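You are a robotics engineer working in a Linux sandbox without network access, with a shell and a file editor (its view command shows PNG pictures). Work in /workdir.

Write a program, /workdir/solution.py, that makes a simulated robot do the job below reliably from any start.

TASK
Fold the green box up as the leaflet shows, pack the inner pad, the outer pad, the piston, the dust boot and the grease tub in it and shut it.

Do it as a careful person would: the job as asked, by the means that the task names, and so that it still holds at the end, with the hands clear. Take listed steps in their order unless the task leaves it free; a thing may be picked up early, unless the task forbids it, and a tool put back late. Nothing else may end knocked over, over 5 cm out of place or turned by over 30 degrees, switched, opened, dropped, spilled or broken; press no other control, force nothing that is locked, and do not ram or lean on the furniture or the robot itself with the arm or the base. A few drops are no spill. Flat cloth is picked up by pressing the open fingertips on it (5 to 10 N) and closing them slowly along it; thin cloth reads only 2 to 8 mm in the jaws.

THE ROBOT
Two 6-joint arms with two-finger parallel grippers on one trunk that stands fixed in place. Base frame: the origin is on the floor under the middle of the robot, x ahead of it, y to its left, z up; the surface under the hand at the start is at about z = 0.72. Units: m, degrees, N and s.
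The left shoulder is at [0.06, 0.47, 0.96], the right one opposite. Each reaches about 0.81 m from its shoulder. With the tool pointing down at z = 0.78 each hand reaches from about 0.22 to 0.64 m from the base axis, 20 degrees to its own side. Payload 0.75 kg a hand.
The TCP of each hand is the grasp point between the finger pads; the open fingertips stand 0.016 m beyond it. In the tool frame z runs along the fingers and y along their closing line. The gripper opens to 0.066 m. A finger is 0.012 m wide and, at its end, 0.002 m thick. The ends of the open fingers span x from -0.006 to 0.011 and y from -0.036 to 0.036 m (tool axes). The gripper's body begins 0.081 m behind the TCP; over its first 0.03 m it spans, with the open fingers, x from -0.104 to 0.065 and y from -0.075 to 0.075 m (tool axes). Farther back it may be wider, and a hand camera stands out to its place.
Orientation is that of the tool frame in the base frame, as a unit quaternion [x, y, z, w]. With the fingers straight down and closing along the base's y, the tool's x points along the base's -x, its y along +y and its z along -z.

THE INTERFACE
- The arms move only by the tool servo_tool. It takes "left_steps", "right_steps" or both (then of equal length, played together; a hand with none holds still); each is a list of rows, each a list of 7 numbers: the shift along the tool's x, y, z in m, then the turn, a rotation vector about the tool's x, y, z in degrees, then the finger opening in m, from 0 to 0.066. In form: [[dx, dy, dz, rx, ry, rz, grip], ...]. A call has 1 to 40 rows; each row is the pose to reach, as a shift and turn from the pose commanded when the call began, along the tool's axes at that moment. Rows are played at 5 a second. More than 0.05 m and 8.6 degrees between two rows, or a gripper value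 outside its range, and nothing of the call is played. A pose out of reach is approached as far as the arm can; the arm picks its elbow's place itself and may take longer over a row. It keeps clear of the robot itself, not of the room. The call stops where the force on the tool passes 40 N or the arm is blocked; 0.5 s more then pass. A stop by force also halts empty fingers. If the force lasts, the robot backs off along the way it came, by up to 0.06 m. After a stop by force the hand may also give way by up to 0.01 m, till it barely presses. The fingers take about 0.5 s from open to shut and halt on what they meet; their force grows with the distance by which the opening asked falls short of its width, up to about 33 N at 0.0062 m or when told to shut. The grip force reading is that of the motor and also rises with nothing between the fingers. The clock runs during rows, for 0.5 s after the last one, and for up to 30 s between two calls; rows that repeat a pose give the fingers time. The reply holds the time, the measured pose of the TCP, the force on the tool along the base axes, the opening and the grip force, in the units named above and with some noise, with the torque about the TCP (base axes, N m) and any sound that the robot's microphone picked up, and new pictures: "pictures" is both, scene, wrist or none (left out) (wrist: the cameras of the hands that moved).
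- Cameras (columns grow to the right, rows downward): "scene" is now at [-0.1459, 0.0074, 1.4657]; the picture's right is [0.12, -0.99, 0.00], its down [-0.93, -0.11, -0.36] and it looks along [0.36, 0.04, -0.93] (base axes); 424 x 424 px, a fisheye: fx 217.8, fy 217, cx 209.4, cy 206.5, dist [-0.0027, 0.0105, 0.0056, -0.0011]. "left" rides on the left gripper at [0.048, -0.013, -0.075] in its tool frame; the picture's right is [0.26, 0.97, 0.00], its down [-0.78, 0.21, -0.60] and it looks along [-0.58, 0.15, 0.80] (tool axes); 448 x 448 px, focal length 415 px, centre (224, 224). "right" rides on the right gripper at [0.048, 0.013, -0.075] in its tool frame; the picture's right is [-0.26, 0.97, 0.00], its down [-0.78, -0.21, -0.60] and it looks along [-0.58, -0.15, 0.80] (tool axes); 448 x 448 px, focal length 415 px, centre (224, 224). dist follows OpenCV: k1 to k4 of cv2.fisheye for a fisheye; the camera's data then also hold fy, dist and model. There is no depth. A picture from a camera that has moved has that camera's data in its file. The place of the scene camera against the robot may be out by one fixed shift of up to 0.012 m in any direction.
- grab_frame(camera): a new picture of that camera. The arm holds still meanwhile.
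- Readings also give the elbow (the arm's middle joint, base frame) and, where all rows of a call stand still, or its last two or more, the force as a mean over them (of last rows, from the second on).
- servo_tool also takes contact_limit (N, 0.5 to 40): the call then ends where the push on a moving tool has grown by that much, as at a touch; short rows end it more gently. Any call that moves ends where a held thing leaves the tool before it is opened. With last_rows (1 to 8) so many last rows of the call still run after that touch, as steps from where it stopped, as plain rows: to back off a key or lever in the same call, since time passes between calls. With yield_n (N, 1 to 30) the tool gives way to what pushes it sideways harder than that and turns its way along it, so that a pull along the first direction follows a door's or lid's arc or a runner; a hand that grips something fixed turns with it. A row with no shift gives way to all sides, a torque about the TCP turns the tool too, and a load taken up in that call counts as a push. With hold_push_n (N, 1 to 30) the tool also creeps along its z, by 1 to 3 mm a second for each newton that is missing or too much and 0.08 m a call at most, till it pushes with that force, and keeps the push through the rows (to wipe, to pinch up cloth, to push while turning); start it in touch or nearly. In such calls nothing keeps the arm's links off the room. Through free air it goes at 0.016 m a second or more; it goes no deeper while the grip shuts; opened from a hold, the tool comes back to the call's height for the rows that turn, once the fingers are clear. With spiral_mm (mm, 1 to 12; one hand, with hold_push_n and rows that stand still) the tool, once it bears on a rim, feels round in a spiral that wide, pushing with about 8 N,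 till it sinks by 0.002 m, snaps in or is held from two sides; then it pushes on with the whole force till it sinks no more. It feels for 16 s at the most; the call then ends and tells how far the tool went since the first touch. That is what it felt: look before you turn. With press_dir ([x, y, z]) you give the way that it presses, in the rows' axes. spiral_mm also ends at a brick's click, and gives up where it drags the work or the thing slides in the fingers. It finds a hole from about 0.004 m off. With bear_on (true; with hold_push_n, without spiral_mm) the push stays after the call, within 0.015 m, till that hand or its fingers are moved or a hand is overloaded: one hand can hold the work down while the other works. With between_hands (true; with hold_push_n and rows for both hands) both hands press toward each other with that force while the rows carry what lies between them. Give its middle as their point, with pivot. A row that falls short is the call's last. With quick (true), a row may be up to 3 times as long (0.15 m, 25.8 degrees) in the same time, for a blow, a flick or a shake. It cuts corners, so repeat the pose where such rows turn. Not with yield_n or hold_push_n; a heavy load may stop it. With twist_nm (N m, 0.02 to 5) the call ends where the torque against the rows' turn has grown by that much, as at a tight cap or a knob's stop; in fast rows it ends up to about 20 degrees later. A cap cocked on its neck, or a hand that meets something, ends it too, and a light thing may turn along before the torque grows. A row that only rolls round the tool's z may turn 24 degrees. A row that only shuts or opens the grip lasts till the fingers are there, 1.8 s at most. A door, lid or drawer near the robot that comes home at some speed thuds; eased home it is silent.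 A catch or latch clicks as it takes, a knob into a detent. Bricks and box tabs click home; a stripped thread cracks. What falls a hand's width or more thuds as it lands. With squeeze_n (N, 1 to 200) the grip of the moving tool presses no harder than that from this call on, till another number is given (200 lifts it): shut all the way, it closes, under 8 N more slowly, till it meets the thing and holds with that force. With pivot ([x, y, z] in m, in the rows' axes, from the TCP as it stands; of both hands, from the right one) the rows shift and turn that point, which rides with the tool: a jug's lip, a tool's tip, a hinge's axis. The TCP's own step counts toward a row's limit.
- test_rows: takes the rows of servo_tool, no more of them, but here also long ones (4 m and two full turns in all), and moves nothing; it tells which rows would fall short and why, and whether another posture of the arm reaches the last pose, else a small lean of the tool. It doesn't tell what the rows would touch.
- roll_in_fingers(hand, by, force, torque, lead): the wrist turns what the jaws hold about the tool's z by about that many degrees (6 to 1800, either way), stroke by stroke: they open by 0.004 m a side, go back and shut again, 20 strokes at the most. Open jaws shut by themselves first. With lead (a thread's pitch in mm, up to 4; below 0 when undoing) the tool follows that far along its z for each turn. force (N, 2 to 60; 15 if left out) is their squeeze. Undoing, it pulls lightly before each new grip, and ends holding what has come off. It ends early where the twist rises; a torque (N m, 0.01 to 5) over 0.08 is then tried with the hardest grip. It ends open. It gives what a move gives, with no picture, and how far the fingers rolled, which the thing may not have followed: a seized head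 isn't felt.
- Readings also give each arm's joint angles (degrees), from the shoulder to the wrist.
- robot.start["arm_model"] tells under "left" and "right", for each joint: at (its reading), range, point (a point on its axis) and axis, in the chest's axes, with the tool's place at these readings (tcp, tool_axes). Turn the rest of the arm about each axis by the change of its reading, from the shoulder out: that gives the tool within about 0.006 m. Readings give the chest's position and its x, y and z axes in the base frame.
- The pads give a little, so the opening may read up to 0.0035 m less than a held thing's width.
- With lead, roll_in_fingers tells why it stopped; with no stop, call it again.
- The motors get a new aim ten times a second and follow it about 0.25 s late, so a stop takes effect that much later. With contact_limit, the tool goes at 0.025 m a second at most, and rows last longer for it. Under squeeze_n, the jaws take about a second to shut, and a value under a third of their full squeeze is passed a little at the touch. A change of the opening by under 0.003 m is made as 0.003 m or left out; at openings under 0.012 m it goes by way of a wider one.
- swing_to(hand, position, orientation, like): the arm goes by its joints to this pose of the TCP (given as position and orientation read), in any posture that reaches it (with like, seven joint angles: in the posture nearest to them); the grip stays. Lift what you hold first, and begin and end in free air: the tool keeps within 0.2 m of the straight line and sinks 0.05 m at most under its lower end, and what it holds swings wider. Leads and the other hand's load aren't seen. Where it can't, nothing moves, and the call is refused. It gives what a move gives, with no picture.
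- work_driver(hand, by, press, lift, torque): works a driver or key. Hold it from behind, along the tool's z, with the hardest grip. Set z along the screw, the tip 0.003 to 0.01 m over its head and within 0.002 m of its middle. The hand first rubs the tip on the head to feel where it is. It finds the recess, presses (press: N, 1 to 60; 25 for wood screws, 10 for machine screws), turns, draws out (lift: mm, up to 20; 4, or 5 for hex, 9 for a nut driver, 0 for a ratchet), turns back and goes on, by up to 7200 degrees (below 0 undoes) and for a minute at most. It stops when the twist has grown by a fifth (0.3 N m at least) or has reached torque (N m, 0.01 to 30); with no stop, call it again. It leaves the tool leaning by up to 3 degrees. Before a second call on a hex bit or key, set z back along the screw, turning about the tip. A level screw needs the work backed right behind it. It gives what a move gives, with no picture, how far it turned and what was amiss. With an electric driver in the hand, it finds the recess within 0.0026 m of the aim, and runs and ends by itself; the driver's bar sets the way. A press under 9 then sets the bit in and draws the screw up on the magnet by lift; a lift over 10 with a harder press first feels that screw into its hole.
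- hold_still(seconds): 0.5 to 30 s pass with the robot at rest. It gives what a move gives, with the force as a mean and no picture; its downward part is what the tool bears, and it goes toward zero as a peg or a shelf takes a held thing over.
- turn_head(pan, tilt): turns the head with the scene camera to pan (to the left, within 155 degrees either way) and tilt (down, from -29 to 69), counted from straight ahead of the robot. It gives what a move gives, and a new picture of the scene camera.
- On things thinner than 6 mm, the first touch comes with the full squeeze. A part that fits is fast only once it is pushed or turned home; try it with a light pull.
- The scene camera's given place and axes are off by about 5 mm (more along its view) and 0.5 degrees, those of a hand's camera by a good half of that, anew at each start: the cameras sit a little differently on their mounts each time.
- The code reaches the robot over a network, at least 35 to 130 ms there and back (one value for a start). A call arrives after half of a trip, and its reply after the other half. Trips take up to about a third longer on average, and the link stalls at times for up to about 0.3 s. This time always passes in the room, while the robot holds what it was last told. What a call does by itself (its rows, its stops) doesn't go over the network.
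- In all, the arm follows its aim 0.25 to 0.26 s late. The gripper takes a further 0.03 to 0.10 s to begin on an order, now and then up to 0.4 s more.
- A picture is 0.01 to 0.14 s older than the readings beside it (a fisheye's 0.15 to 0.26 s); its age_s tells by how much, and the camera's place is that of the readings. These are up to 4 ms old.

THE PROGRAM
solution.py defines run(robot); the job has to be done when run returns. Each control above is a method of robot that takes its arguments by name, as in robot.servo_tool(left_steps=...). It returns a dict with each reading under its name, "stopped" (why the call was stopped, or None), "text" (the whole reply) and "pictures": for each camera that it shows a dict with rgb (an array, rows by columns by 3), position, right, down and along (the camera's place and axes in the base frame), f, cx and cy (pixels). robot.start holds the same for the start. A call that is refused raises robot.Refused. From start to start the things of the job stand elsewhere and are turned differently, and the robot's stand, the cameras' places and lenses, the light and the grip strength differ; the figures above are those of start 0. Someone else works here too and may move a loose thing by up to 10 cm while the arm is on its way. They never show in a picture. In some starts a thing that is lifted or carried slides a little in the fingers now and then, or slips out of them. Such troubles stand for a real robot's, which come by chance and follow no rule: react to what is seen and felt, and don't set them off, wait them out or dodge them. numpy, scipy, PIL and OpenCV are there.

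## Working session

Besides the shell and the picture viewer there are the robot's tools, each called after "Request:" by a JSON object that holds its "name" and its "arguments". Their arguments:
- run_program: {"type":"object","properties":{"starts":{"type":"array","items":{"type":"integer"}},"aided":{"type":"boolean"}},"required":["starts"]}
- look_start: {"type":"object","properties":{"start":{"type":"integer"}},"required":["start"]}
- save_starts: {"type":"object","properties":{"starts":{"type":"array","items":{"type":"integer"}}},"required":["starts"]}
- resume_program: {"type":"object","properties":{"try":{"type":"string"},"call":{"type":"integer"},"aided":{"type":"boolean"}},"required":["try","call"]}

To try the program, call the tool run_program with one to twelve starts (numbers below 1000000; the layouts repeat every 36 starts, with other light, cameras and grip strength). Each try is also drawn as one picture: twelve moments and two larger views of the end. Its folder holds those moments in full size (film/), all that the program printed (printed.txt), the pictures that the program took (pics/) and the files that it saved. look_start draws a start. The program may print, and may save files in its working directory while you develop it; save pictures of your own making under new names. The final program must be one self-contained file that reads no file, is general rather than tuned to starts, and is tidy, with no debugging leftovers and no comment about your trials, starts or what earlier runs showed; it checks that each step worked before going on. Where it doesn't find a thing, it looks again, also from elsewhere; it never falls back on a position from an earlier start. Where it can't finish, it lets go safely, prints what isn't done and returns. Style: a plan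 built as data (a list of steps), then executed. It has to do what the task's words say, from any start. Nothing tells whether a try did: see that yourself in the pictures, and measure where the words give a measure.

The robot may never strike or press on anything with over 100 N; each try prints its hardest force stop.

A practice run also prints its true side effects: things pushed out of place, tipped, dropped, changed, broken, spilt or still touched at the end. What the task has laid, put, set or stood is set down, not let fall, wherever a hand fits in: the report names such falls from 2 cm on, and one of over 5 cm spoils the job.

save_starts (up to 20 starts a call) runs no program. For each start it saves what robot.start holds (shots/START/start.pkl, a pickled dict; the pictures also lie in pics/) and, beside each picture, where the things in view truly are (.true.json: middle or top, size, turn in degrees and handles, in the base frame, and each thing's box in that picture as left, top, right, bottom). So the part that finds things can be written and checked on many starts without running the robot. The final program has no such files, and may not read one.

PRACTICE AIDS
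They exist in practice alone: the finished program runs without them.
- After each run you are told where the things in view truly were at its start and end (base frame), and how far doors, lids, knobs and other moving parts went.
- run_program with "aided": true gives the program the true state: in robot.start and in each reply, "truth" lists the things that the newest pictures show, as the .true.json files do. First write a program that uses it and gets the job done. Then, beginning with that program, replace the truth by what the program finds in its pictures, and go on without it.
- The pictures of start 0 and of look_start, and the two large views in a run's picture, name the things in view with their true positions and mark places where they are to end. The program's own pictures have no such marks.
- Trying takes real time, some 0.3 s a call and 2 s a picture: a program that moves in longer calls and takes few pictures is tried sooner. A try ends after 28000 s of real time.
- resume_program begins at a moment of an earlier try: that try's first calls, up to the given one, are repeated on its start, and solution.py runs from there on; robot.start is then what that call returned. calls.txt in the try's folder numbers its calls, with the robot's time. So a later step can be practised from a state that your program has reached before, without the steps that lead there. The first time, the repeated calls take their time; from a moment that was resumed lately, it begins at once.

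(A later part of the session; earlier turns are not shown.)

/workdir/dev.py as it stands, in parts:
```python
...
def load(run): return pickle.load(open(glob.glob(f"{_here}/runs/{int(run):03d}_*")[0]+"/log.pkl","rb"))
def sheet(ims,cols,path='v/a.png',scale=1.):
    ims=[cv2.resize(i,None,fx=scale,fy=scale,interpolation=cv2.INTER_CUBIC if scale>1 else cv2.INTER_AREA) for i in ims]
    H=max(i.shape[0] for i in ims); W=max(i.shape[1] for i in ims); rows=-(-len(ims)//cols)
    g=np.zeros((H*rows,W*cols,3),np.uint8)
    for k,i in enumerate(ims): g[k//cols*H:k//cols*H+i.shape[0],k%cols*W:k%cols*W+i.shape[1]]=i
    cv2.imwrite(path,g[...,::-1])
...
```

Request:
{"name": "run_program", "arguments": {"starts": [0,21,7,29], "aided": true}}

```text
start 0: the program ran to its end; ended at 86 s after 66 calls; force stops 0; side effects: none; picture: runs/064_start0/film.png
truly, at the start (base frame, m): green box middle [0.376, 0.179, 0.721], turned -1.0 degrees; inner pad middle [0.486, -0.064, 0.728], turned 117.0 degrees; green box inside top [0.376, 0.181, 0.723], turned -1.0 degrees; outer pad middle [0.583, -0.132, 0.728], turned 77.0 degrees; piston middle [0.508, -0.175, 0.733], turned 29.0 degrees; dust boot middle [0.361, -0.133, 0.728], turned -50.0 degrees; grease tub middle [0.39, -0.053, 0.732], turned -138.0 degrees; green box left side middle [0.251, 0.18, 0.721], turned to 0.0 degrees (shut 90.0, open 0.0); green box front wall middle [0.375, 0.078, 0.721], turned to -0.0 degrees (shut 90.0, open 0.0); green box left front ear middle [0.25, 0.078, 0.721], turned to -0.0 degrees (shut 90.0, open 0.0); green box wall top middle [0.375, 0.051, 0.721], turned to -0.0 degrees (shut 90.0, open 0.0); green box inner wall middle [0.374, 0.024, 0.721],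 turned to -0.0 degrees (shut 90.0, open 0.0); green box back wall middle [0.378, 0.28, 0.721], turned to -0.0 degrees (shut 90.0, open 0.0); green box left back ear middle [0.252, 0.281, 0.721], turned to 0.0 degrees (shut 90.0, open 0.0); coolant outlet middle [0.283, -0.273, 0.749], turned -90.0 degrees; green box right side middle [0.502, 0.177, 0.721], turned to 0.0 degrees (shut 90.0, open 0.0)
truly, at the end (base frame, m): green box middle [0.376, 0.179, 0.721], turned -1.0 degrees; inner pad middle [0.486, -0.064, 0.728], turned 117.0 degrees; green box inside top [0.376, 0.181, 0.723], turned -1.0 degrees; outer pad middle [0.583, -0.132, 0.728], turned 77.0 degrees; piston middle [0.508, -0.175, 0.733], turned 29.0 degrees; dust boot middle [0.361, -0.133, 0.728], turned -50.0 degrees; grease tub middle [0.39, -0.053, 0.732], turned -138.0 degrees; new thermostat middle [0.368, -0.443, 0.745], turned -90.0 degrees; green box lid flap middle [0.38, 0.466, 0.721], turned to 0.0 degrees (shut 90.0, open 0.0); green box lid middle [0.379, 0.375, 0.721], turned to 0.0 degrees (shut 90.0, open 0.0); green box left lid wing middle [0.263, 0.38, 0.721], turned to 0.0 degrees (shut 90.0, open 0.0); scrap tray middle [0.378, -0.593, 0.735], turned -90.0 degrees; rusty thermostat middle [0.498, -0.443, 0.745], turned -90.0 degrees; green box right lid wing middle [0.494, 0.377, 0.721], turned to 0.0 degrees (shut 90.0, open 0.0); coolant outlet middle [0.283, -0.273, 0.749], turned -90.0 degrees; green box back wall middle [0.378, 0.28, 0.721], turned to -0.0 degrees (shut 90.0, open 0.0)
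truly, parts that move: green box left side turns from 90 (shut) to 0 (open) degrees: 0 at the start, 0 to 0 on the way, 0 at the end; green box front wall turns from 90 (shut) to 0 (open) degrees: -0 at the start, -0 to -0 on the way, -0 at the end; green box left front ear turns from 90 (shut) to 0 (open) degrees: -0 at the start, -0 to -0 on the way, -0 at the end; green box wall top turns from 90 (shut) to 0 (open) degrees: -0 at the start, -0 to -0 on the way, -0 at the end; green box inner wall turns from 90 (shut) to 0 (open) degrees: -0 at the start, -0 to -0 on the way, -0 at the end; green box back wall turns from 90 (shut) to 0 (open) degrees: -0 at the start, -0 to -0 on the way, -0 at the end; green box left back ear turns from 90 (shut) to 0 (open) degrees: 0 at the start, 0 to 0 on the way, 0 at the end; green box right side turns from 90 (shut) to 0 (open) degrees: 0 at the start, 0 to 0 on the way, 0 at the end
calibration ['l', 'l', 'l', 'r', 'r', 'r'] [0.1 0.2 0.1 0.2 0.3 0.2]
time 86.4

start 21: the program ran to its end; ended at 112 s after 72 calls; force stops 0; side effects: none; picture: runs/064_start21/film.png
truly, at the start (base frame, m): green box middle [0.317, 0.207, 0.721], turned 55.0 degrees; inner pad middle [0.435, -0.105, 0.728], turned 59.0 degrees; green box inside top [0.316, 0.208, 0.723], turned 55.0 degrees; outer pad middle [0.472, 0.026, 0.728], turned 56.0 degrees; piston middle [0.339, -0.025, 0.733], turned 12.0 degrees; dust boot middle [0.626, 0.191, 0.728], turned 27.0 degrees; grease tub middle [0.652, 0.109, 0.732], turned -2.0 degrees; green box right side middle [0.388, 0.311, 0.721], turned to 0.0 degrees (shut 90.0, open 0.0); green box right back ear middle [0.306, 0.368, 0.721], turned to 0.0 degrees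 (shut 90.0, open 0.0); leaflet middle [0.513, 0.493, 0.853], turned -47.0 degrees; green box right front ear middle [0.473, 0.253, 0.721], turned to -0.0 degrees (shut 90.0, open 0.0); green box back wall middle [0.234, 0.265, 0.721], turned to -0.0 degrees (shut 90.0, open 0.0); green box left front ear middle [0.33, 0.046, 0.721], turned to -0.0 degrees (shut 90.0, open 0.0); green box front wall middle [0.4, 0.15, 0.721], turned to -0.0 degrees (shut 90.0, open 0.0); green box right lid wing middle [0.219, 0.416, 0.721], turned to 0.0 degrees (shut 90.0, open 0.0); green box wall top middle [0.423, 0.135, 0.721], turned to -0.0 degrees (shut 90.0, open 0.0)
truly, at the end (base frame, m): green box middle [0.317, 0.207, 0.721], turned 55.0 degrees; inner pad middle [0.435, -0.105, 0.728], turned 59.0 degrees; green box inside top [0.316, 0.208, 0.723], turned 55.0 degrees; outer pad middle [0.472, 0.026, 0.728], turned 56.0 degrees; piston middle [0.339, -0.025, 0.733], turned 12.0 degrees; dust boot middle [0.626, 0.191, 0.728], turned 27.0 degrees; grease tub middle [0.652, 0.109, 0.732], turned -2.0 degrees; leaflet middle [0.513, 0.493, 0.853], turned -47.0 degrees; green box right back ear middle [0.306, 0.368, 0.721], turned to 0.0 degrees (shut 90.0, open 0.0); green box right lid wing middle [0.219, 0.416, 0.721], turned to 0.0 degrees (shut 90.0, open 0.0); green box right side middle [0.388, 0.311, 0.721], turned to 0.0 degrees (shut 90.0, open 0.0); green box back wall middle [0.234, 0.265, 0.721], turned to -0.0 degrees (shut 90.0, open 0.0); green box lid middle [0.156, 0.319, 0.721], turned to 0.0 degrees (shut 90.0, open 0.0); green box right front ear middle [0.473, 0.253, 0.721], turned to -0.0 degrees (shut 90.0, open 0.0)
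truly, parts that move: green box right side turns from 90 (shut) to 0 (open) degrees: 0 at the start, 0 to 0 on the way, 0 at the end; green box right back ear turns from 90 (shut) to 0 (open) degrees: 0 at the start, 0 to 0 on the way, 0 at the end; green box right front ear turns from 90 (shut) to 0 (open) degrees: -0 at the start, -0 to -0 on the way, -0 at the end; green box back wall turns from 90 (shut) to 0 (open) degrees: -0 at the start, -0 to -0 on the way, -0 at the end; green box left front ear turns from 90 (shut) to 0 (open) degrees: -0 at the start, -0 to -0 on the way, -0 at the end; green box front wall turns from 90 (shut) to 0 (open) degrees: -0 at the start, -0 to -0 on the way, -0 at the end; green box right lid wing turns from 90 (shut) to 0 (open) degrees: 0 at the start, 0 to 0 on the way, 0 at the end; green box wall top turns from 90 (shut) to 0 (open) degrees: -0 at the start, -0 to -0 on the way, -0 at the end
calibration ['l', 'l', 'l', 'r', 'r', 'r'] [0.2 0.3 0.3 0.5 0.7 0.4]
no look grease tub
time 112.2

start 7: the program ran to its end; ended at 88 s after 68 calls; force stops 0; side effects: none; picture: runs/064_start7/film.png
truly, at the start (base frame, m): green box middle [0.309, 0.112, 0.721], turned -12.0 degrees; inner pad middle [0.23, -0.126, 0.728], turned -8.0 degrees; green box inside top [0.309, 0.114, 0.723], turned -12.0 degrees; outer pad middle [0.342, -0.134, 0.728], turned 124.0 degrees; piston middle [0.528, -0.19, 0.733], turned 104.0 degrees; dust boot middle [0.538, -0.092, 0.728], turned 97.0 degrees; grease tub middle [0.493, 0.011, 0.732], turned 131.0 degrees; green box inner wall middle [0.278, -0.04, 0.721], turned to -0.0 degrees (shut 90.0, open 0.0); green box right front ear middle [0.411, -0.013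, 0.721], turned to -0.0 degrees (shut 90.0, open 0.0); coolant outlet middle [0.233, -0.323, 0.749], turned -90.0 degrees; green box back wall middle [0.329, 0.211, 0.721], turned to -0.0 degrees (shut 90.0, open 0.0); green box wall top middle [0.283, -0.013, 0.721], turned to -0.0 degrees (shut 90.0, open 0.0); green box right side middle [0.432, 0.087, 0.721], turned to 0.0 degrees (shut 90.0, open 0.0); green box front wall middle [0.289, 0.013, 0.721], turned to -0.0 degrees (shut 90.0, open 0.0); green box right back ear middle [0.452, 0.185, 0.721], turned to 0.0 degrees (shut 90.0, open 0.0); green box lid middle [0.348, 0.305, 0.721], turned to 0.0 degrees (shut 90.0, open 0.0)
truly, at the end (base frame, m): green box middle [0.309, 0.112, 0.721], turned -12.0 degrees; inner pad middle [0.23, -0.126, 0.728], turned -8.0 degrees; green box inside top [0.309, 0.114, 0.723], turned -12.0 degrees; outer pad middle [0.342, -0.134, 0.728], turned 124.0 degrees; piston middle [0.528, -0.19, 0.733], turned 104.0 degrees; dust boot middle [0.538, -0.092, 0.728], turned 97.0 degrees; grease tub middle [0.493, 0.011, 0.732], turned 131.0 degrees; new thermostat middle [0.318, -0.493, 0.745], turned -90.0 degrees; rusty thermostat middle [0.448, -0.493, 0.745], turned -90.0 degrees; green box lid flap middle [0.366, 0.394, 0.721], turned to 0.0 degrees (shut 90.0, open 0.0); coolant outlet middle [0.233, -0.323, 0.749], turned -90.0 degrees; green box lid middle [0.348, 0.305, 0.721], turned to 0.0 degrees (shut 90.0, open 0.0); green box left lid wing middle [0.236, 0.331, 0.721], turned to 0.0 degrees (shut 90.0, open 0.0); scrap tray middle [0.328, -0.643, 0.735], turned -90.0 degrees; green box right lid wing middle [0.462, 0.284, 0.721], turned to 0.0 degrees (shut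 90.0, open 0.0); green box back wall middle [0.329, 0.211, 0.721], turned to -0.0 degrees (shut 90.0, open 0.0)
truly, parts that move: green box inner wall turns from 90 (shut) to 0 (open) degrees: -0 at the start, -0 to -0 on the way, -0 at the end; green box right front ear turns from 90 (shut) to 0 (open) degrees: -0 at the start, -0 to -0 on the way, -0 at the end; green box back wall turns from 90 (shut) to 0 (open) degrees: -0 at the start, -0 to -0 on the way, -0 at the end; green box wall top turns from 90 (shut) to 0 (open) degrees: -0 at the start, -0 to -0 on the way, -0 at the end; green box right side turns from 90 (shut) to 0 (open) degrees: 0 at the start, 0 to 0 on the way, 0 at the end; green box front wall turns from 90 (shut) to 0 (open) degrees: -0 at the start, -0 to -0 on the way, -0 at the end; green box right back ear turns from 90 (shut) to 0 (open) degrees: 0 at the start, 0 to 0 on the way, 0 at the end; green box lid turns from 90 (shut) to 0 (open) degrees: 0 at the start, 0 to 0 on the way, 0 at the end
calibration ['l', 'l', 'l', 'r', 'r'] [0.3 0.4 0.5 0.3 0.2]
stopped: None ["row 1 (row 1: the arm would meet the robot's body; short by 0.013 m and 0.0 degrees)"]
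stopped: None ["row 1 (row 1: the arm would meet the robot's body; short by 0.031 m and 4.0 degrees)"]
stopped: None ["row 1 (row 1: the arm would meet the robot's body; short by 0.026 m and 3.0 degrees)"]
stopped: None ["row 1 (row 1: the arm would meet the robot's body; short by 0.027 m and 3.0 degrees)"]
stopped: None ["row 1 (row 1: the arm would meet the robot's body; short by 0.026 m and 3.0 degrees)"]
stopped: None ["row 1 (row 1: the arm would meet the robot's body; short by 0.038 m and 3.0 degrees)"]
stopped: None ["row 1 (row 1: the arm would meet the robot's body; short by 0.027 m and 2.0 degrees)"]
time 88.1

start 29: the program ran to its end; ended at 78 s after 66 calls; force stops 0; side effects: none; picture: runs/064_start29/film.png
truly, at the start (base frame, m): green box middle [0.345, 0.189, 0.721], turned 8.0 degrees; inner pad middle [0.241, -0.111, 0.728], turned 83.0 degrees; green box inside top [0.344, 0.19, 0.723], turned 8.0 degrees; outer pad middle [0.591, -0.037, 0.728], turned 14.0 degrees; piston middle [0.314, -0.107, 0.733], turned -152.0 degrees; dust boot middle [0.499, -0.02, 0.728], turned 70.0 degrees; grease tub middle [0.255, -0.007, 0.732], turned -108.0 degrees; green box back wall middle [0.33, 0.288, 0.721], turned to -0.0 degrees (shut 90.0, open 0.0); green box right side middle [0.469, 0.206, 0.721], turned to 0.0 degrees (shut 90.0, open 0.0); green box front wall middle [0.359, 0.089, 0.721], turned to -0.0 degrees (shut 90.0, open 0.0); green box right back ear middle [0.455, 0.305, 0.721], turned to 0.0 degrees (shut 90.0, open 0.0); green box left side middle [0.22, 0.171, 0.721], turned to 0.0 degrees (shut 90.0, open 0.0); green box wall top middle [0.363, 0.062, 0.721], turned to -0.0 degrees (shut 90.0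, open 0.0); green box right front ear middle [0.483, 0.105, 0.721], turned to -0.0 degrees (shut 90.0, open 0.0); green box lid middle [0.317, 0.383, 0.721], turned to 0.0 degrees (shut 90.0, open 0.0); green box inner wall middle [0.366, 0.035, 0.721], turned to -0.0 degrees (shut 90.0, open 0.0)
truly, at the end (base frame, m): green box middle [0.345, 0.189, 0.721], turned 8.0 degrees; inner pad middle [0.241, -0.111, 0.728], turned 83.0 degrees; green box inside top [0.344, 0.19, 0.723], turned 8.0 degrees; outer pad middle [0.591, -0.037, 0.728], turned 14.0 degrees; piston middle [0.314, -0.107, 0.733], turned -152.0 degrees; dust boot middle [0.499, -0.02, 0.728], turned 70.0 degrees; grease tub middle [0.255, -0.007, 0.732], turned -108.0 degrees; new thermostat middle [0.368, -0.443, 0.745], turned -90.0 degrees; green box lid flap middle [0.304, 0.473, 0.721], turned to 0.0 degrees (shut 90.0, open 0.0); green box lid middle [0.317, 0.383, 0.721], turned to 0.0 degrees (shut 90.0, open 0.0); green box right lid wing middle [0.431, 0.402, 0.721], turned to 0.0 degrees (shut 90.0, open 0.0); scrap tray middle [0.378, -0.593, 0.735], turned -90.0 degrees; rusty thermostat middle [0.498, -0.443, 0.745], turned -90.0 degrees; green box back wall middle [0.33, 0.288, 0.721], turned to -0.0 degrees (shut 90.0, open 0.0); coolant outlet middle [0.283, -0.273, 0.749], turned -90.0 degrees; green box right back ear middle [0.455, 0.305, 0.721], turned to 0.0 degrees (shut 90.0, open 0.0)
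truly, parts that move: green box back wall turns from 90 (shut) to 0 (open) degrees: -0 at the start, -0 to -0 on the way, -0 at the end; green box right side turns from 90 (shut) to 0 (open) degrees: 0 at the start, 0 to 0 on the way, 0 at the end; green box front wall turns from 90 (shut) to 0 (open) degrees: -0 at the start, -0 to -0 on the way, -0 at the end; green box right back ear turns from 90 (shut) to 0 (open) degrees: 0 at the start, 0 to 0 on the way, 0 at the end; green box left side turns from 90 (shut) to 0 (open) degrees: 0 at the start, 0 to 0 on the way, 0 at the end; green box wall top turns from 90 (shut) to 0 (open) degrees: -0 at the start, -0 to -0 on the way, -0 at the end; green box right front ear turns from 90 (shut) to 0 (open) degrees: -0 at the start, -0 to -0 on the way, -0 at the end; green box lid turns from 90 (shut) to 0 (open) degrees: 0 at the start, 0 to 0 on the way, 0 at the end
calibration ['l', 'l', 'l', 'r', 'r', 'r'] [0.3 0.3 0.2 0.3 0.3 0.2]
stopped: None ["row 11 (row 11: the arm would meet the robot's body; short by 0.017 m and 3.0 degrees)"]
stopped: None ["row 1 (row 1: the arm would meet the robot's body; short by 0.026 m and 2.0 degrees)"]
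stopped: None ["row 1 (row 1: the arm would meet the robot's body; short by 0.041 m and 5.0 degrees)"]
stopped: None ["row 1 (row 1: the arm would meet the robot's body; short by 0.027 m and 3.0 degrees)"]
stopped: None ["row 1 (row 1: the arm would meet the robot's body; short by 0.024 m and 1.0 degrees)"]
time 77.8
```

```bash
ls -la --time-style=full-iso /workdir/runs | tail -6
```

```text
drwxr-xr-x  4 agent agent 4096 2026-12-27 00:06:30.249680980 +0000 062_start34
drwxr-xr-x  4 agent agent 4096 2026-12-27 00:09:33.525689742 +0000 063_start34
drwxr-xr-x  4 agent agent 4096 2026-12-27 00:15:56.221708037 +0000 064_start0
drwxr-xr-x  4 agent agent 4096 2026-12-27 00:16:18.561709105 +0000 064_start21
drwxr-xr-x  4 agent agent 4096 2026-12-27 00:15:51.493707811 +0000 064_start29
drwxr-xr-x  4 agent agent 4096 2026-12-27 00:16:01.025708267 +0000 064_start7
```

```bash
cd /workdir && sed -i 's|^def load(run): .*|def load(run,start="*"): return pickle.load(open(sorted(glob.glob(f"{_here}/runs/{int(run):03d}_start{start}"))[0]+"/log.pkl","rb"))|' dev.py && cat > /tmp/s1.py <<'E'
import sys; sys.path.insert(0,'/workdir')
from dev import *
L=[e for e in load(64,sys.argv[1]) if 'snap' in e]
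print(len(L))
sheet([np.asarray(e['pic']['rgb']) for e in L[6:]],4,scale=.9)
E
python3 /tmp/s1.py 0
```

```text
18
```

View /workdir/v/a.png

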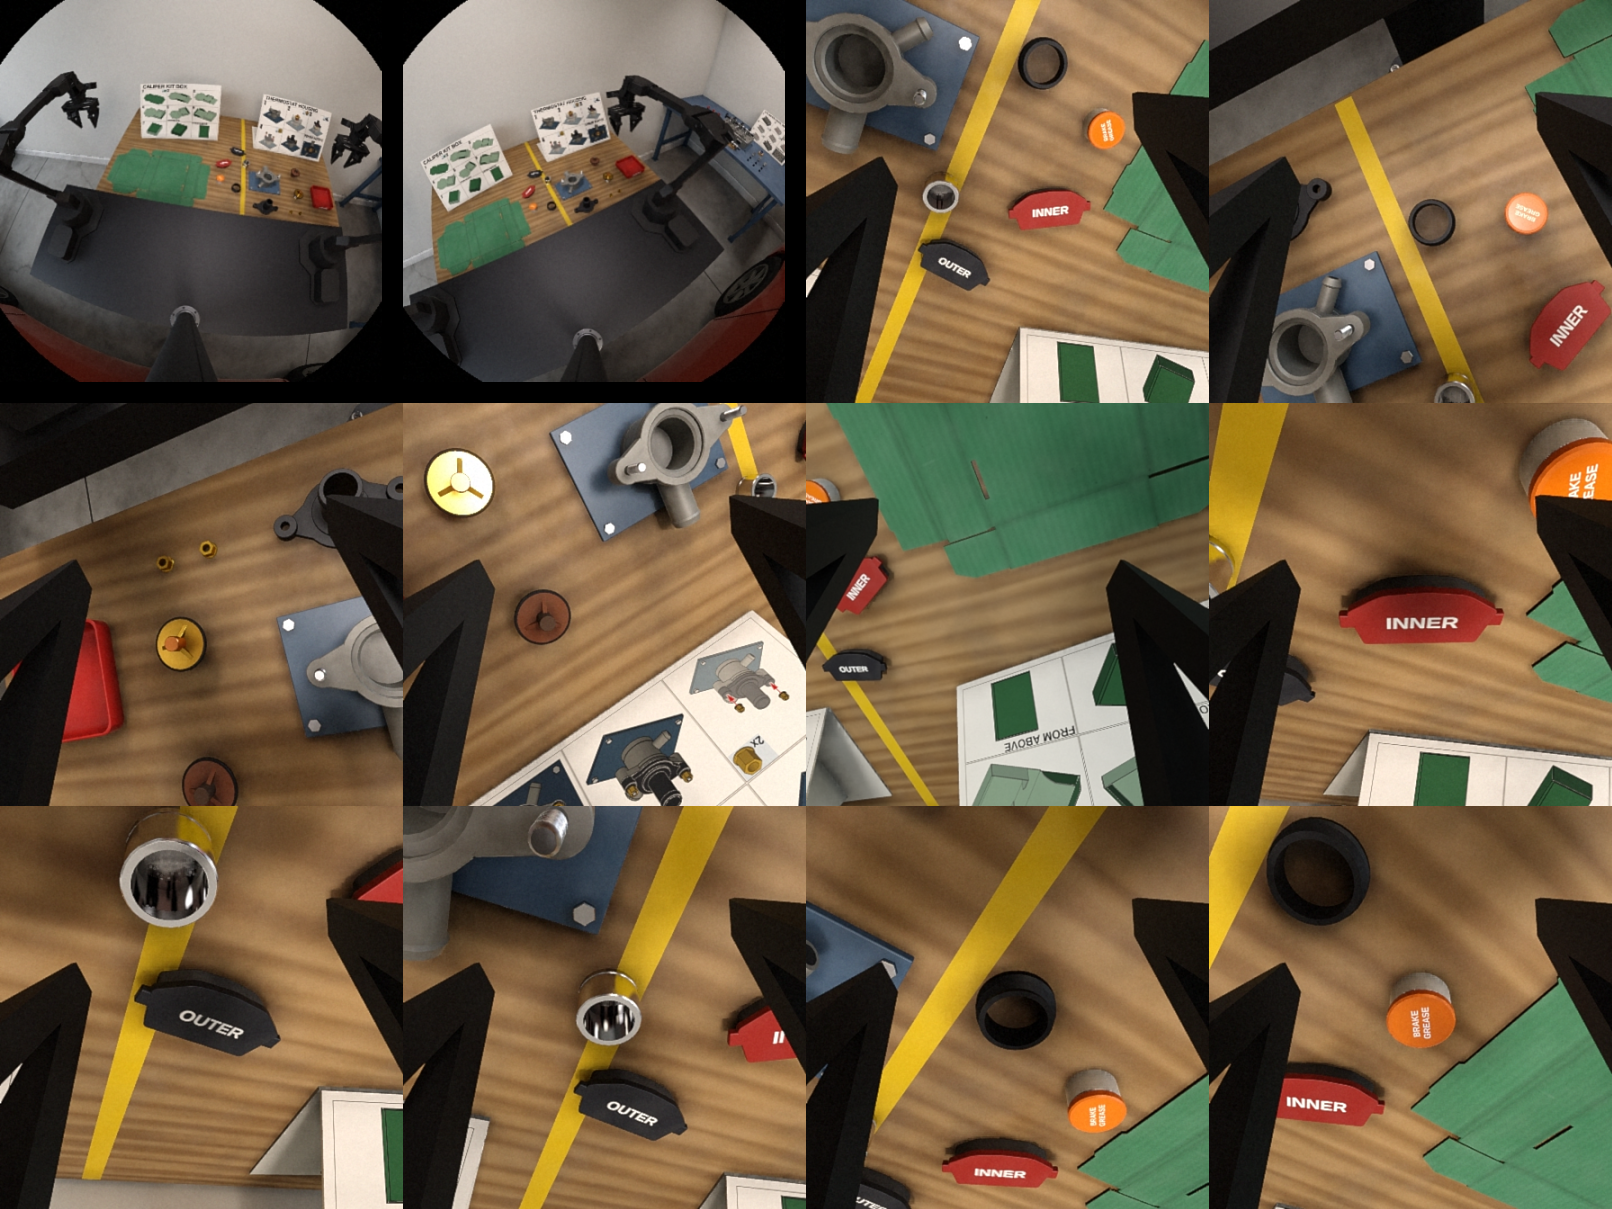

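```bash
cd /workdir && cat > /tmp/s1.py <<'E'
import sys; sys.path.insert(0,'/workdir')
from dev import *
ims=[]
for s,idx in ((21,(6,7,8,9,12,15)),(7,(5,7,8,14,15,16)),(29,(6,8,9,14,15,16))):
    L=[e for e in load(64,s) if 'snap' in e]
    ims+=[np.asarray(L[min(i,len(L)-1)]['pic']['rgb']) for i in idx]
sheet(ims,6,scale=.62)
E
python3 /tmp/s1.py 0
```

```text
(no output)
```

View /workdir/v/a.png

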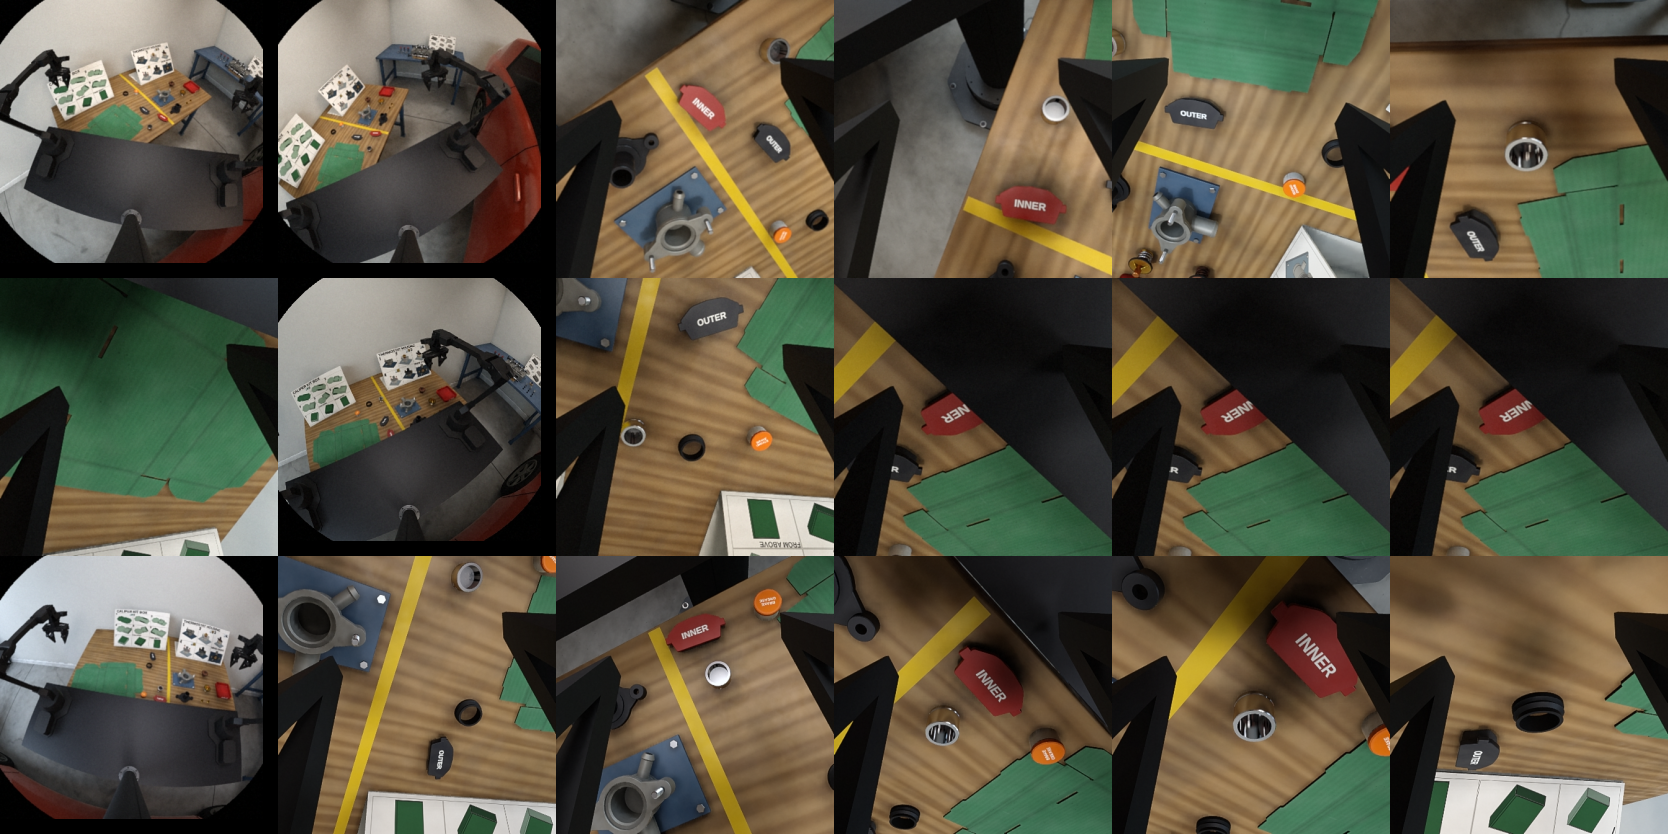

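```bash
cd /workdir && cat src/m_crease.py src/n_ears.py
```

```text
# ---------------------------------------------------------------- creasing a panel while the other hand holds its neighbour flat
# A crease's axes: origin on the table under the hinge, x toward the panel that stays flat, z up.
# A flat panel is first pinched up by its edge. Once it keeps a small angle, the outer finger gets under it and takes it along its arc.
# Card springs back, so it is bent too far and held there for some seconds.

LEANS = (0, -8, 8, -16, 16, -24, 24, -32, 32)
YIELD, CREASE_MOMENT = 14., 1.25


def set_of(bend, held=False):
    """The angle that a crease keeps after it was bent this far."""
    return max(0., (.655 if held else .56) * (bend - YIELD))


def crease_axes(name, along):
    """A crease's axes in the flat blank, at a distance along its hinge."""
    _, point, axis, _ = PANELS[name]
    return frame(np.array([np.cross(axis, EZ), axis, EZ]).T, point * (1, 1, 0) + axis * along)


def crease_size(name):
    """How far a panel stands out from its hinge, and the force at its edge that bends it."""
    outline = PANELS[name][3]
    corners = apply(inv(crease_axes(name, 0)), np.c_[outline, np.zeros(len(outline))])
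    length = -corners[:, 0].min()
    return length, CREASE_MOMENT * np.ptp(corners[:, 1]) / length


def face_point(radius, angle):
    """A point of a folded panel's outer face, in its crease's axes."""
    c, s = np.cos(np.radians(angle)), np.sin(np.radians(angle))
    return vec(-radius * c - CARD / 2 * s, 0, CARD / 2 + radius * s - CARD / 2 * c)


def jaw_pose(crease, point, tilt, width, lean, side, finger):
    """The tool's pose with its inner (1) or outer (-1) fingertip at a point. It tilts about the hinge, and leans along it."""
    z = turn(EY, tilt) @ turn(EX, lean) @ -EZ
    lowest = .0047 * abs(np.sin(np.radians(lean)))
    return crease @ tool_pose(point + turn(EY, tilt) @ EZ * lowest, z, side * turn(EY, tilt) @ EX, side * finger, width)


def pinch_stroke(crease, length, start, lean, side, goal=40.):
    """The inner fingertip presses the flat neighbour, the outer one squeezes the edge, and the hand tilts about the first."""
    inner = vec(WIDE - .0045 + face_point(length, start)[0], 0, CARD)
    press, push = crease[:3, :3] @ (0, 0, -15), crease[:3, :3] @ (4, 0, -14)

    def reach(bend):
        x, _, z = face_point(length, bend) - inner
        return np.degrees(np.arctan2(z, -x)), np.hypot(x, z)

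    def at(height, tilt, width):
        return jaw_pose(crease, inner + EZ * height, tilt, width, lean, side, 1)

    above, near, down = (at(height, -3.2, WIDE) for height in (.065, .01, 0))
    path = [(reach(bend)[0] - reach(start)[0] - 3.2, reach(bend)[1]) for bend in np.linspace(start, goal, 7)]
    over = [Way(at(0, tilt, width), width - .011, push, .02, width) for tilt, width in path]
    over[0].wait, over[-1].wait = 2, 2
    free = at(0, path[-1][0], WIDE)
    return ([Way(above, WIDE), Way(near, WIDE)], [Way(down, WIDE, step=.004), Way(down, WIDE, press, wait=1), *over],
            [Way(free, WIDE, press / 2, wait=1), Way(raised(free, .015), WIDE), Way(raised(near, .025), WIDE)])


def rub_stroke(crease, length, force, lean, side, goal=58.):
    """The outer fingertip comes down on the table, bears on the panel's edge and takes it up by friction."""
    def at(point, bend=0.):
        return jaw_pose(crease, point, -4 + .25 * bend, WIDE, lean, side, -1)

    def push(size, slant):
        return crease[:3, :3] @ turn(EY, slant) @ EX * size

    foot = vec(-length - .007, 0, 0)
    up = [Way(at(foot), WIDE, push(4, 90), .004, wait=1), Way(at(foot + EX * .007), WIDE, push(1.6 * force, 35), .003, wait=2)]
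    up += [Way(at(face_point(length, bend), bend), WIDE, push(force * (1.5 + .7 * bend / goal), max(0, bend - 25)), .005) for bend in np.linspace(4, goal, 9)]
    up[-1].wait = 2
    return ([Way(at(foot + EZ * .07), WIDE), Way(at(foot + EZ * .01), WIDE)], up,
            [Way(at(face_point(length, goal) + (-.022, 0, .005), goal), WIDE), Way(at(foot + EZ * .05), WIDE)])


def arc_stroke(crease, length, force, start, goal, tilt, lean, side):
    """The outer finger gets under the panel's edge, takes it along its arc, and lets it come back."""
    first = np.clip(face_point(length, start)[2] - .001, .004, .012)

    def at(bend, gap=0., height=0.):
        overlap = np.interp(bend, (30, 80), (first, .012))
        by_edge = face_point(length, bend) + overlap * (turn(EY, tilt) @ (.1, 0, -1))
        by_tip = face_point(length - overlap, bend)
        point = by_edge + (by_tip - by_edge) * np.interp(bend - tilt, (80, 95), (0, 1))
        return jaw_pose(crease, point + (-gap, 0, height), tilt, WIDE, lean, side, -1)

    def push(bend):
        size = np.interp(bend, (0, 35, 70, 130), (2.5 + force, 3.5 + force, 2 + force, 1.4 * force))
        return crease[:3, :3] @ turn(EY, max(0, bend - 90)) @ EX * size

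    angles = [a for a in (*range(11, 50, 7), *range(54, 180, 9)) if start + 3 < a < goal - 3] + [goal]
    up = [Way(at(start, .008), WIDE, step=.006), Way(at(start), WIDE, push(start) * (start < 30), .004, wait=1)]
    up += [Way(at(bend), WIDE, push(bend), .006 if bend < 40 else .012) for bend in angles]
    rest = max(set_of(goal), start, 30)
    back = [Way(at(bend), WIDE, push(bend) * (bend - rest) / (goal - rest), .015) for bend in np.arange(goal - 15, rest, -15)]
    return [Way(at(start, .008, .05), WIDE), Way(at(start, .008, .008), WIDE)], up, back + [Way(at(rest, .008), WIDE), Way(at(rest, .008, .05), WIDE)]


def play(room, hand, parts, linger=0., squeeze=200):
    """Plays a stroke of three parts: the way there, the work, and, after holding the card bent for a while, the way back."""
    rig, (toward, work, back) = room.rig, parts
    room.travel(hand, toward[0].pose, toward[0].grip)
    rig.follow(hand, toward[1:])
    rig.settle(hand)
    done = rig.follow(hand, work, squeeze_n=squeeze)
    sync(rig, room, 'work', hand)  # DEV
    if done and linger:
        done = rig.press_home(hand, work[-1].force, linger)
        sync(rig, room, 'held', hand)  # DEV
    if not done:
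        back = [Way(rig.arm[hand].aim, back[-1].grip, wait=1), Way(raised(rig.arm[hand].aim, .05), back[-1].grip)]
    return rig.follow(hand, back, squeeze_n=200) and done


def lift_options(room, name, alongs):
    start, length = room.angles.get(name, 0.), crease_size(name)[0]
    return [(abs(lean) / 8 + .2 * k, pinch_stroke(room.box @ crease_axes(name, along), length, start, lean, side))
            for k, along in enumerate(alongs) for lean in LEANS[:7] for side in (1, -1)], (name, PANELS[name][0])


def arc_options(room, name, alongs, goal):
    start = max(3., room.angles.get(name, 0.))
    return [(abs(lean) / 20 + .2 * k + abs(tilt + 5) / 8, arc_stroke(room.box @ crease_axes(name, along), *crease_size(name), start, goal, tilt, lean, side))
            for k, along in enumerate(alongs) for tilt in (-5, -2) for lean in LEANS for side in (1, -1)], (name, PANELS[name][0])


def lift_edge(room, hand, name, alongs):
    """Pinches a flat panel up by its edge."""
    play(room, hand, room.best(hand, *lift_options(room, name, alongs), name), squeeze=10)
    room.angles[name] = 8.


def take_over(room, hand, name, alongs, goal, linger):
    """Bends a panel whose edge is off the table to an angle."""
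    play(room, hand, room.best(hand, *arc_options(room, name, alongs, goal), name), linger)
    room.angles[name] = max(room.angles[name], set_of(goal, linger > 4))
# ---------------------------------------------------------------- folding an ear in
# An ear's axes: origin at the foot of its hinge, x along the side wall, y into the box, z up the hinge.
# One finger sweeps round the hinge behind the ear, and then pinches it to the wall against the other.

EAR_TOP = .0457


def ear_axes(room, name):
    side = PANELS[name][0]
    across, along = np.sign(PANELS[side][1][0]), -np.sign(PANELS[name][1][1])
    T = room.box @ panel_frames(room.angles)[side]
    return apply(T, (PANELS[side][1][0], PANELS[name][1][1], CARD / 2)), T[:3, :3] @ np.array([along * EY, EZ, across * EX]).T


def ear_stroke(foot, axes, z, side, start, goal, radius=.035, depth=.016):
    """The stroke that takes an ear from start to goal and back until it stands free."""
    wall, inward, up = axes.T
    R = tool_pose(np.zeros(3), z, side * inward * (1, 1, 0))[:3, :3]
    pusher, other = (finger_end(depth) * (1, s, 1) @ R.T for s in (side, -side))
    closing = side * R[:, 1]

    def pushing(angle, gap):
        c, s = np.cos(np.radians(angle)), np.sin(np.radians(angle))
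        along, behind = -c * wall + s * inward, -s * wall - c * inward
        out = np.interp(angle, (-50, 0), (.025, radius))
        tip = foot + up * (EAR_TOP - depth) + along * (out - (pusher @ along).mean()) + behind * (CARD / 2 + gap - (pusher @ behind).min())
        return tip, (np.dot(tip - foot, inward) + (other @ inward).max() + CARD / 2) / np.dot(closing, inward)

    def at(angle, gap=0., height=0.):
        tip, width = pushing(angle, gap)
        if angle < 90:
            width = pushing(min(90, angle + 40), gap)[1]
        width = np.clip(width + np.interp(angle, (100, 135), (.012, -.001)), 0, WIDE)
        return frame(R, tip + EZ * height - R @ (TIP + EY * side * width / 2)), width

    first = min(start, 0) if start < 40 else start
    ways = [at(first, .008, .05), at(first, .008, -.004)] + [at(a, 0, np.interp(a, (40, 110), (-.004, 0))) for a in np.arange(first, goal, 11.)] + [at(goal)]
    stroke = [Way(pose, width, step=.01 if k else .025) for k, (pose, width) in enumerate(ways)]
    stroke[-1].grip, stroke[-1].wait = 0., 3
    return stroke + [Way(*at(a, gap, height), step=.015) for a, gap, height in ((160, 0, 0), (140, 0, 0), (120, 0, 0), (100, .002, 0), (90, .004, .005), (90, .004, .05))]


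def ear_options(room, name, goal=172):
    foot, axes = ear_axes(room, name)
    outward, wall = unit(-axes[:, 1] * (1, 1, 0)), axes[:, 0]
    options = []
    for tilt in (8, 0, -8):
        for lean in (-16, -24, -32, -39):
            z = -unit(EZ + outward * np.tan(np.radians(tilt)) + wall * np.tan(np.radians(lean)))
            options += [(abs(lean) / 20 + (8 - tilt) / 16, ear_stroke(foot, axes, z, side, room.angles.get(name, 0.), goal)) for side in (1, -1)]
    return options, (name, PANELS[name][0])


def fold_ear(room, hand, name, goal=172):
    rig = room.rig
    stroke = room.best(hand, *ear_options(room, name, goal), name)
    room.travel(hand, stroke[0].pose, stroke[0].grip)
    for a, b, f in ((1, 11, 200), (11, -12, 200), (-12, -6, 12)): rig.follow(hand, stroke[a:b], squeeze_n=f); sync(rig, room, name, hand)  # DEV
    rig.follow(hand, stroke[-6:], squeeze_n=200)
    room.angles[name] = set_of(goal)


def upright_options(room, name):
    """Strokes that push a side wall in until its ears stand on the floor."""
    outward, options = np.sign(PANELS[name][1][0]) * EX, []
    for along in (-.04, -.015, .015, .04):
        for lean in LEANS:
            for tilt in (10, 0):
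                for y in (EY, -EY):
                    R = tool_pose(np.zeros(3), -(EZ + outward * np.tan(np.radians(tilt)) + EY * np.tan(np.radians(lean))), y)[:3, :3]
                    shut = np.vstack([finger_end(.015 / -R[2, 2]) * (1, s, 1) for s in (1, -1)]) @ R.T
                    far, near = (room.box @ frame(R, outward * (x - (shut @ outward).min()) + (0, along, .034) - R @ TIP) for x in (.124, .099))
                    options.append((abs(lean) / 20 + (10 - tilt) / 10, [Way(raised(far, .05), 0.), Way(far, 0.), Way(near, 0., room.box[:3, :3] @ outward * -2, .005, wait=1),
                                                                         Way(far, 0., step=.012), Way(raised(far, .05), 0.)]))
    return options, (name,)


def set_upright(room, hand, name):
    stroke = room.best(hand, *upright_options(room, name), name)
    room.travel(hand, stroke[0].pose, 0.)
    room.rig.follow(hand, stroke[1:3]); sync(room.rig, room, 'nudge', hand)  # DEV
    room.rig.follow(hand, stroke[3:])
    room.angles[name] = 90
```

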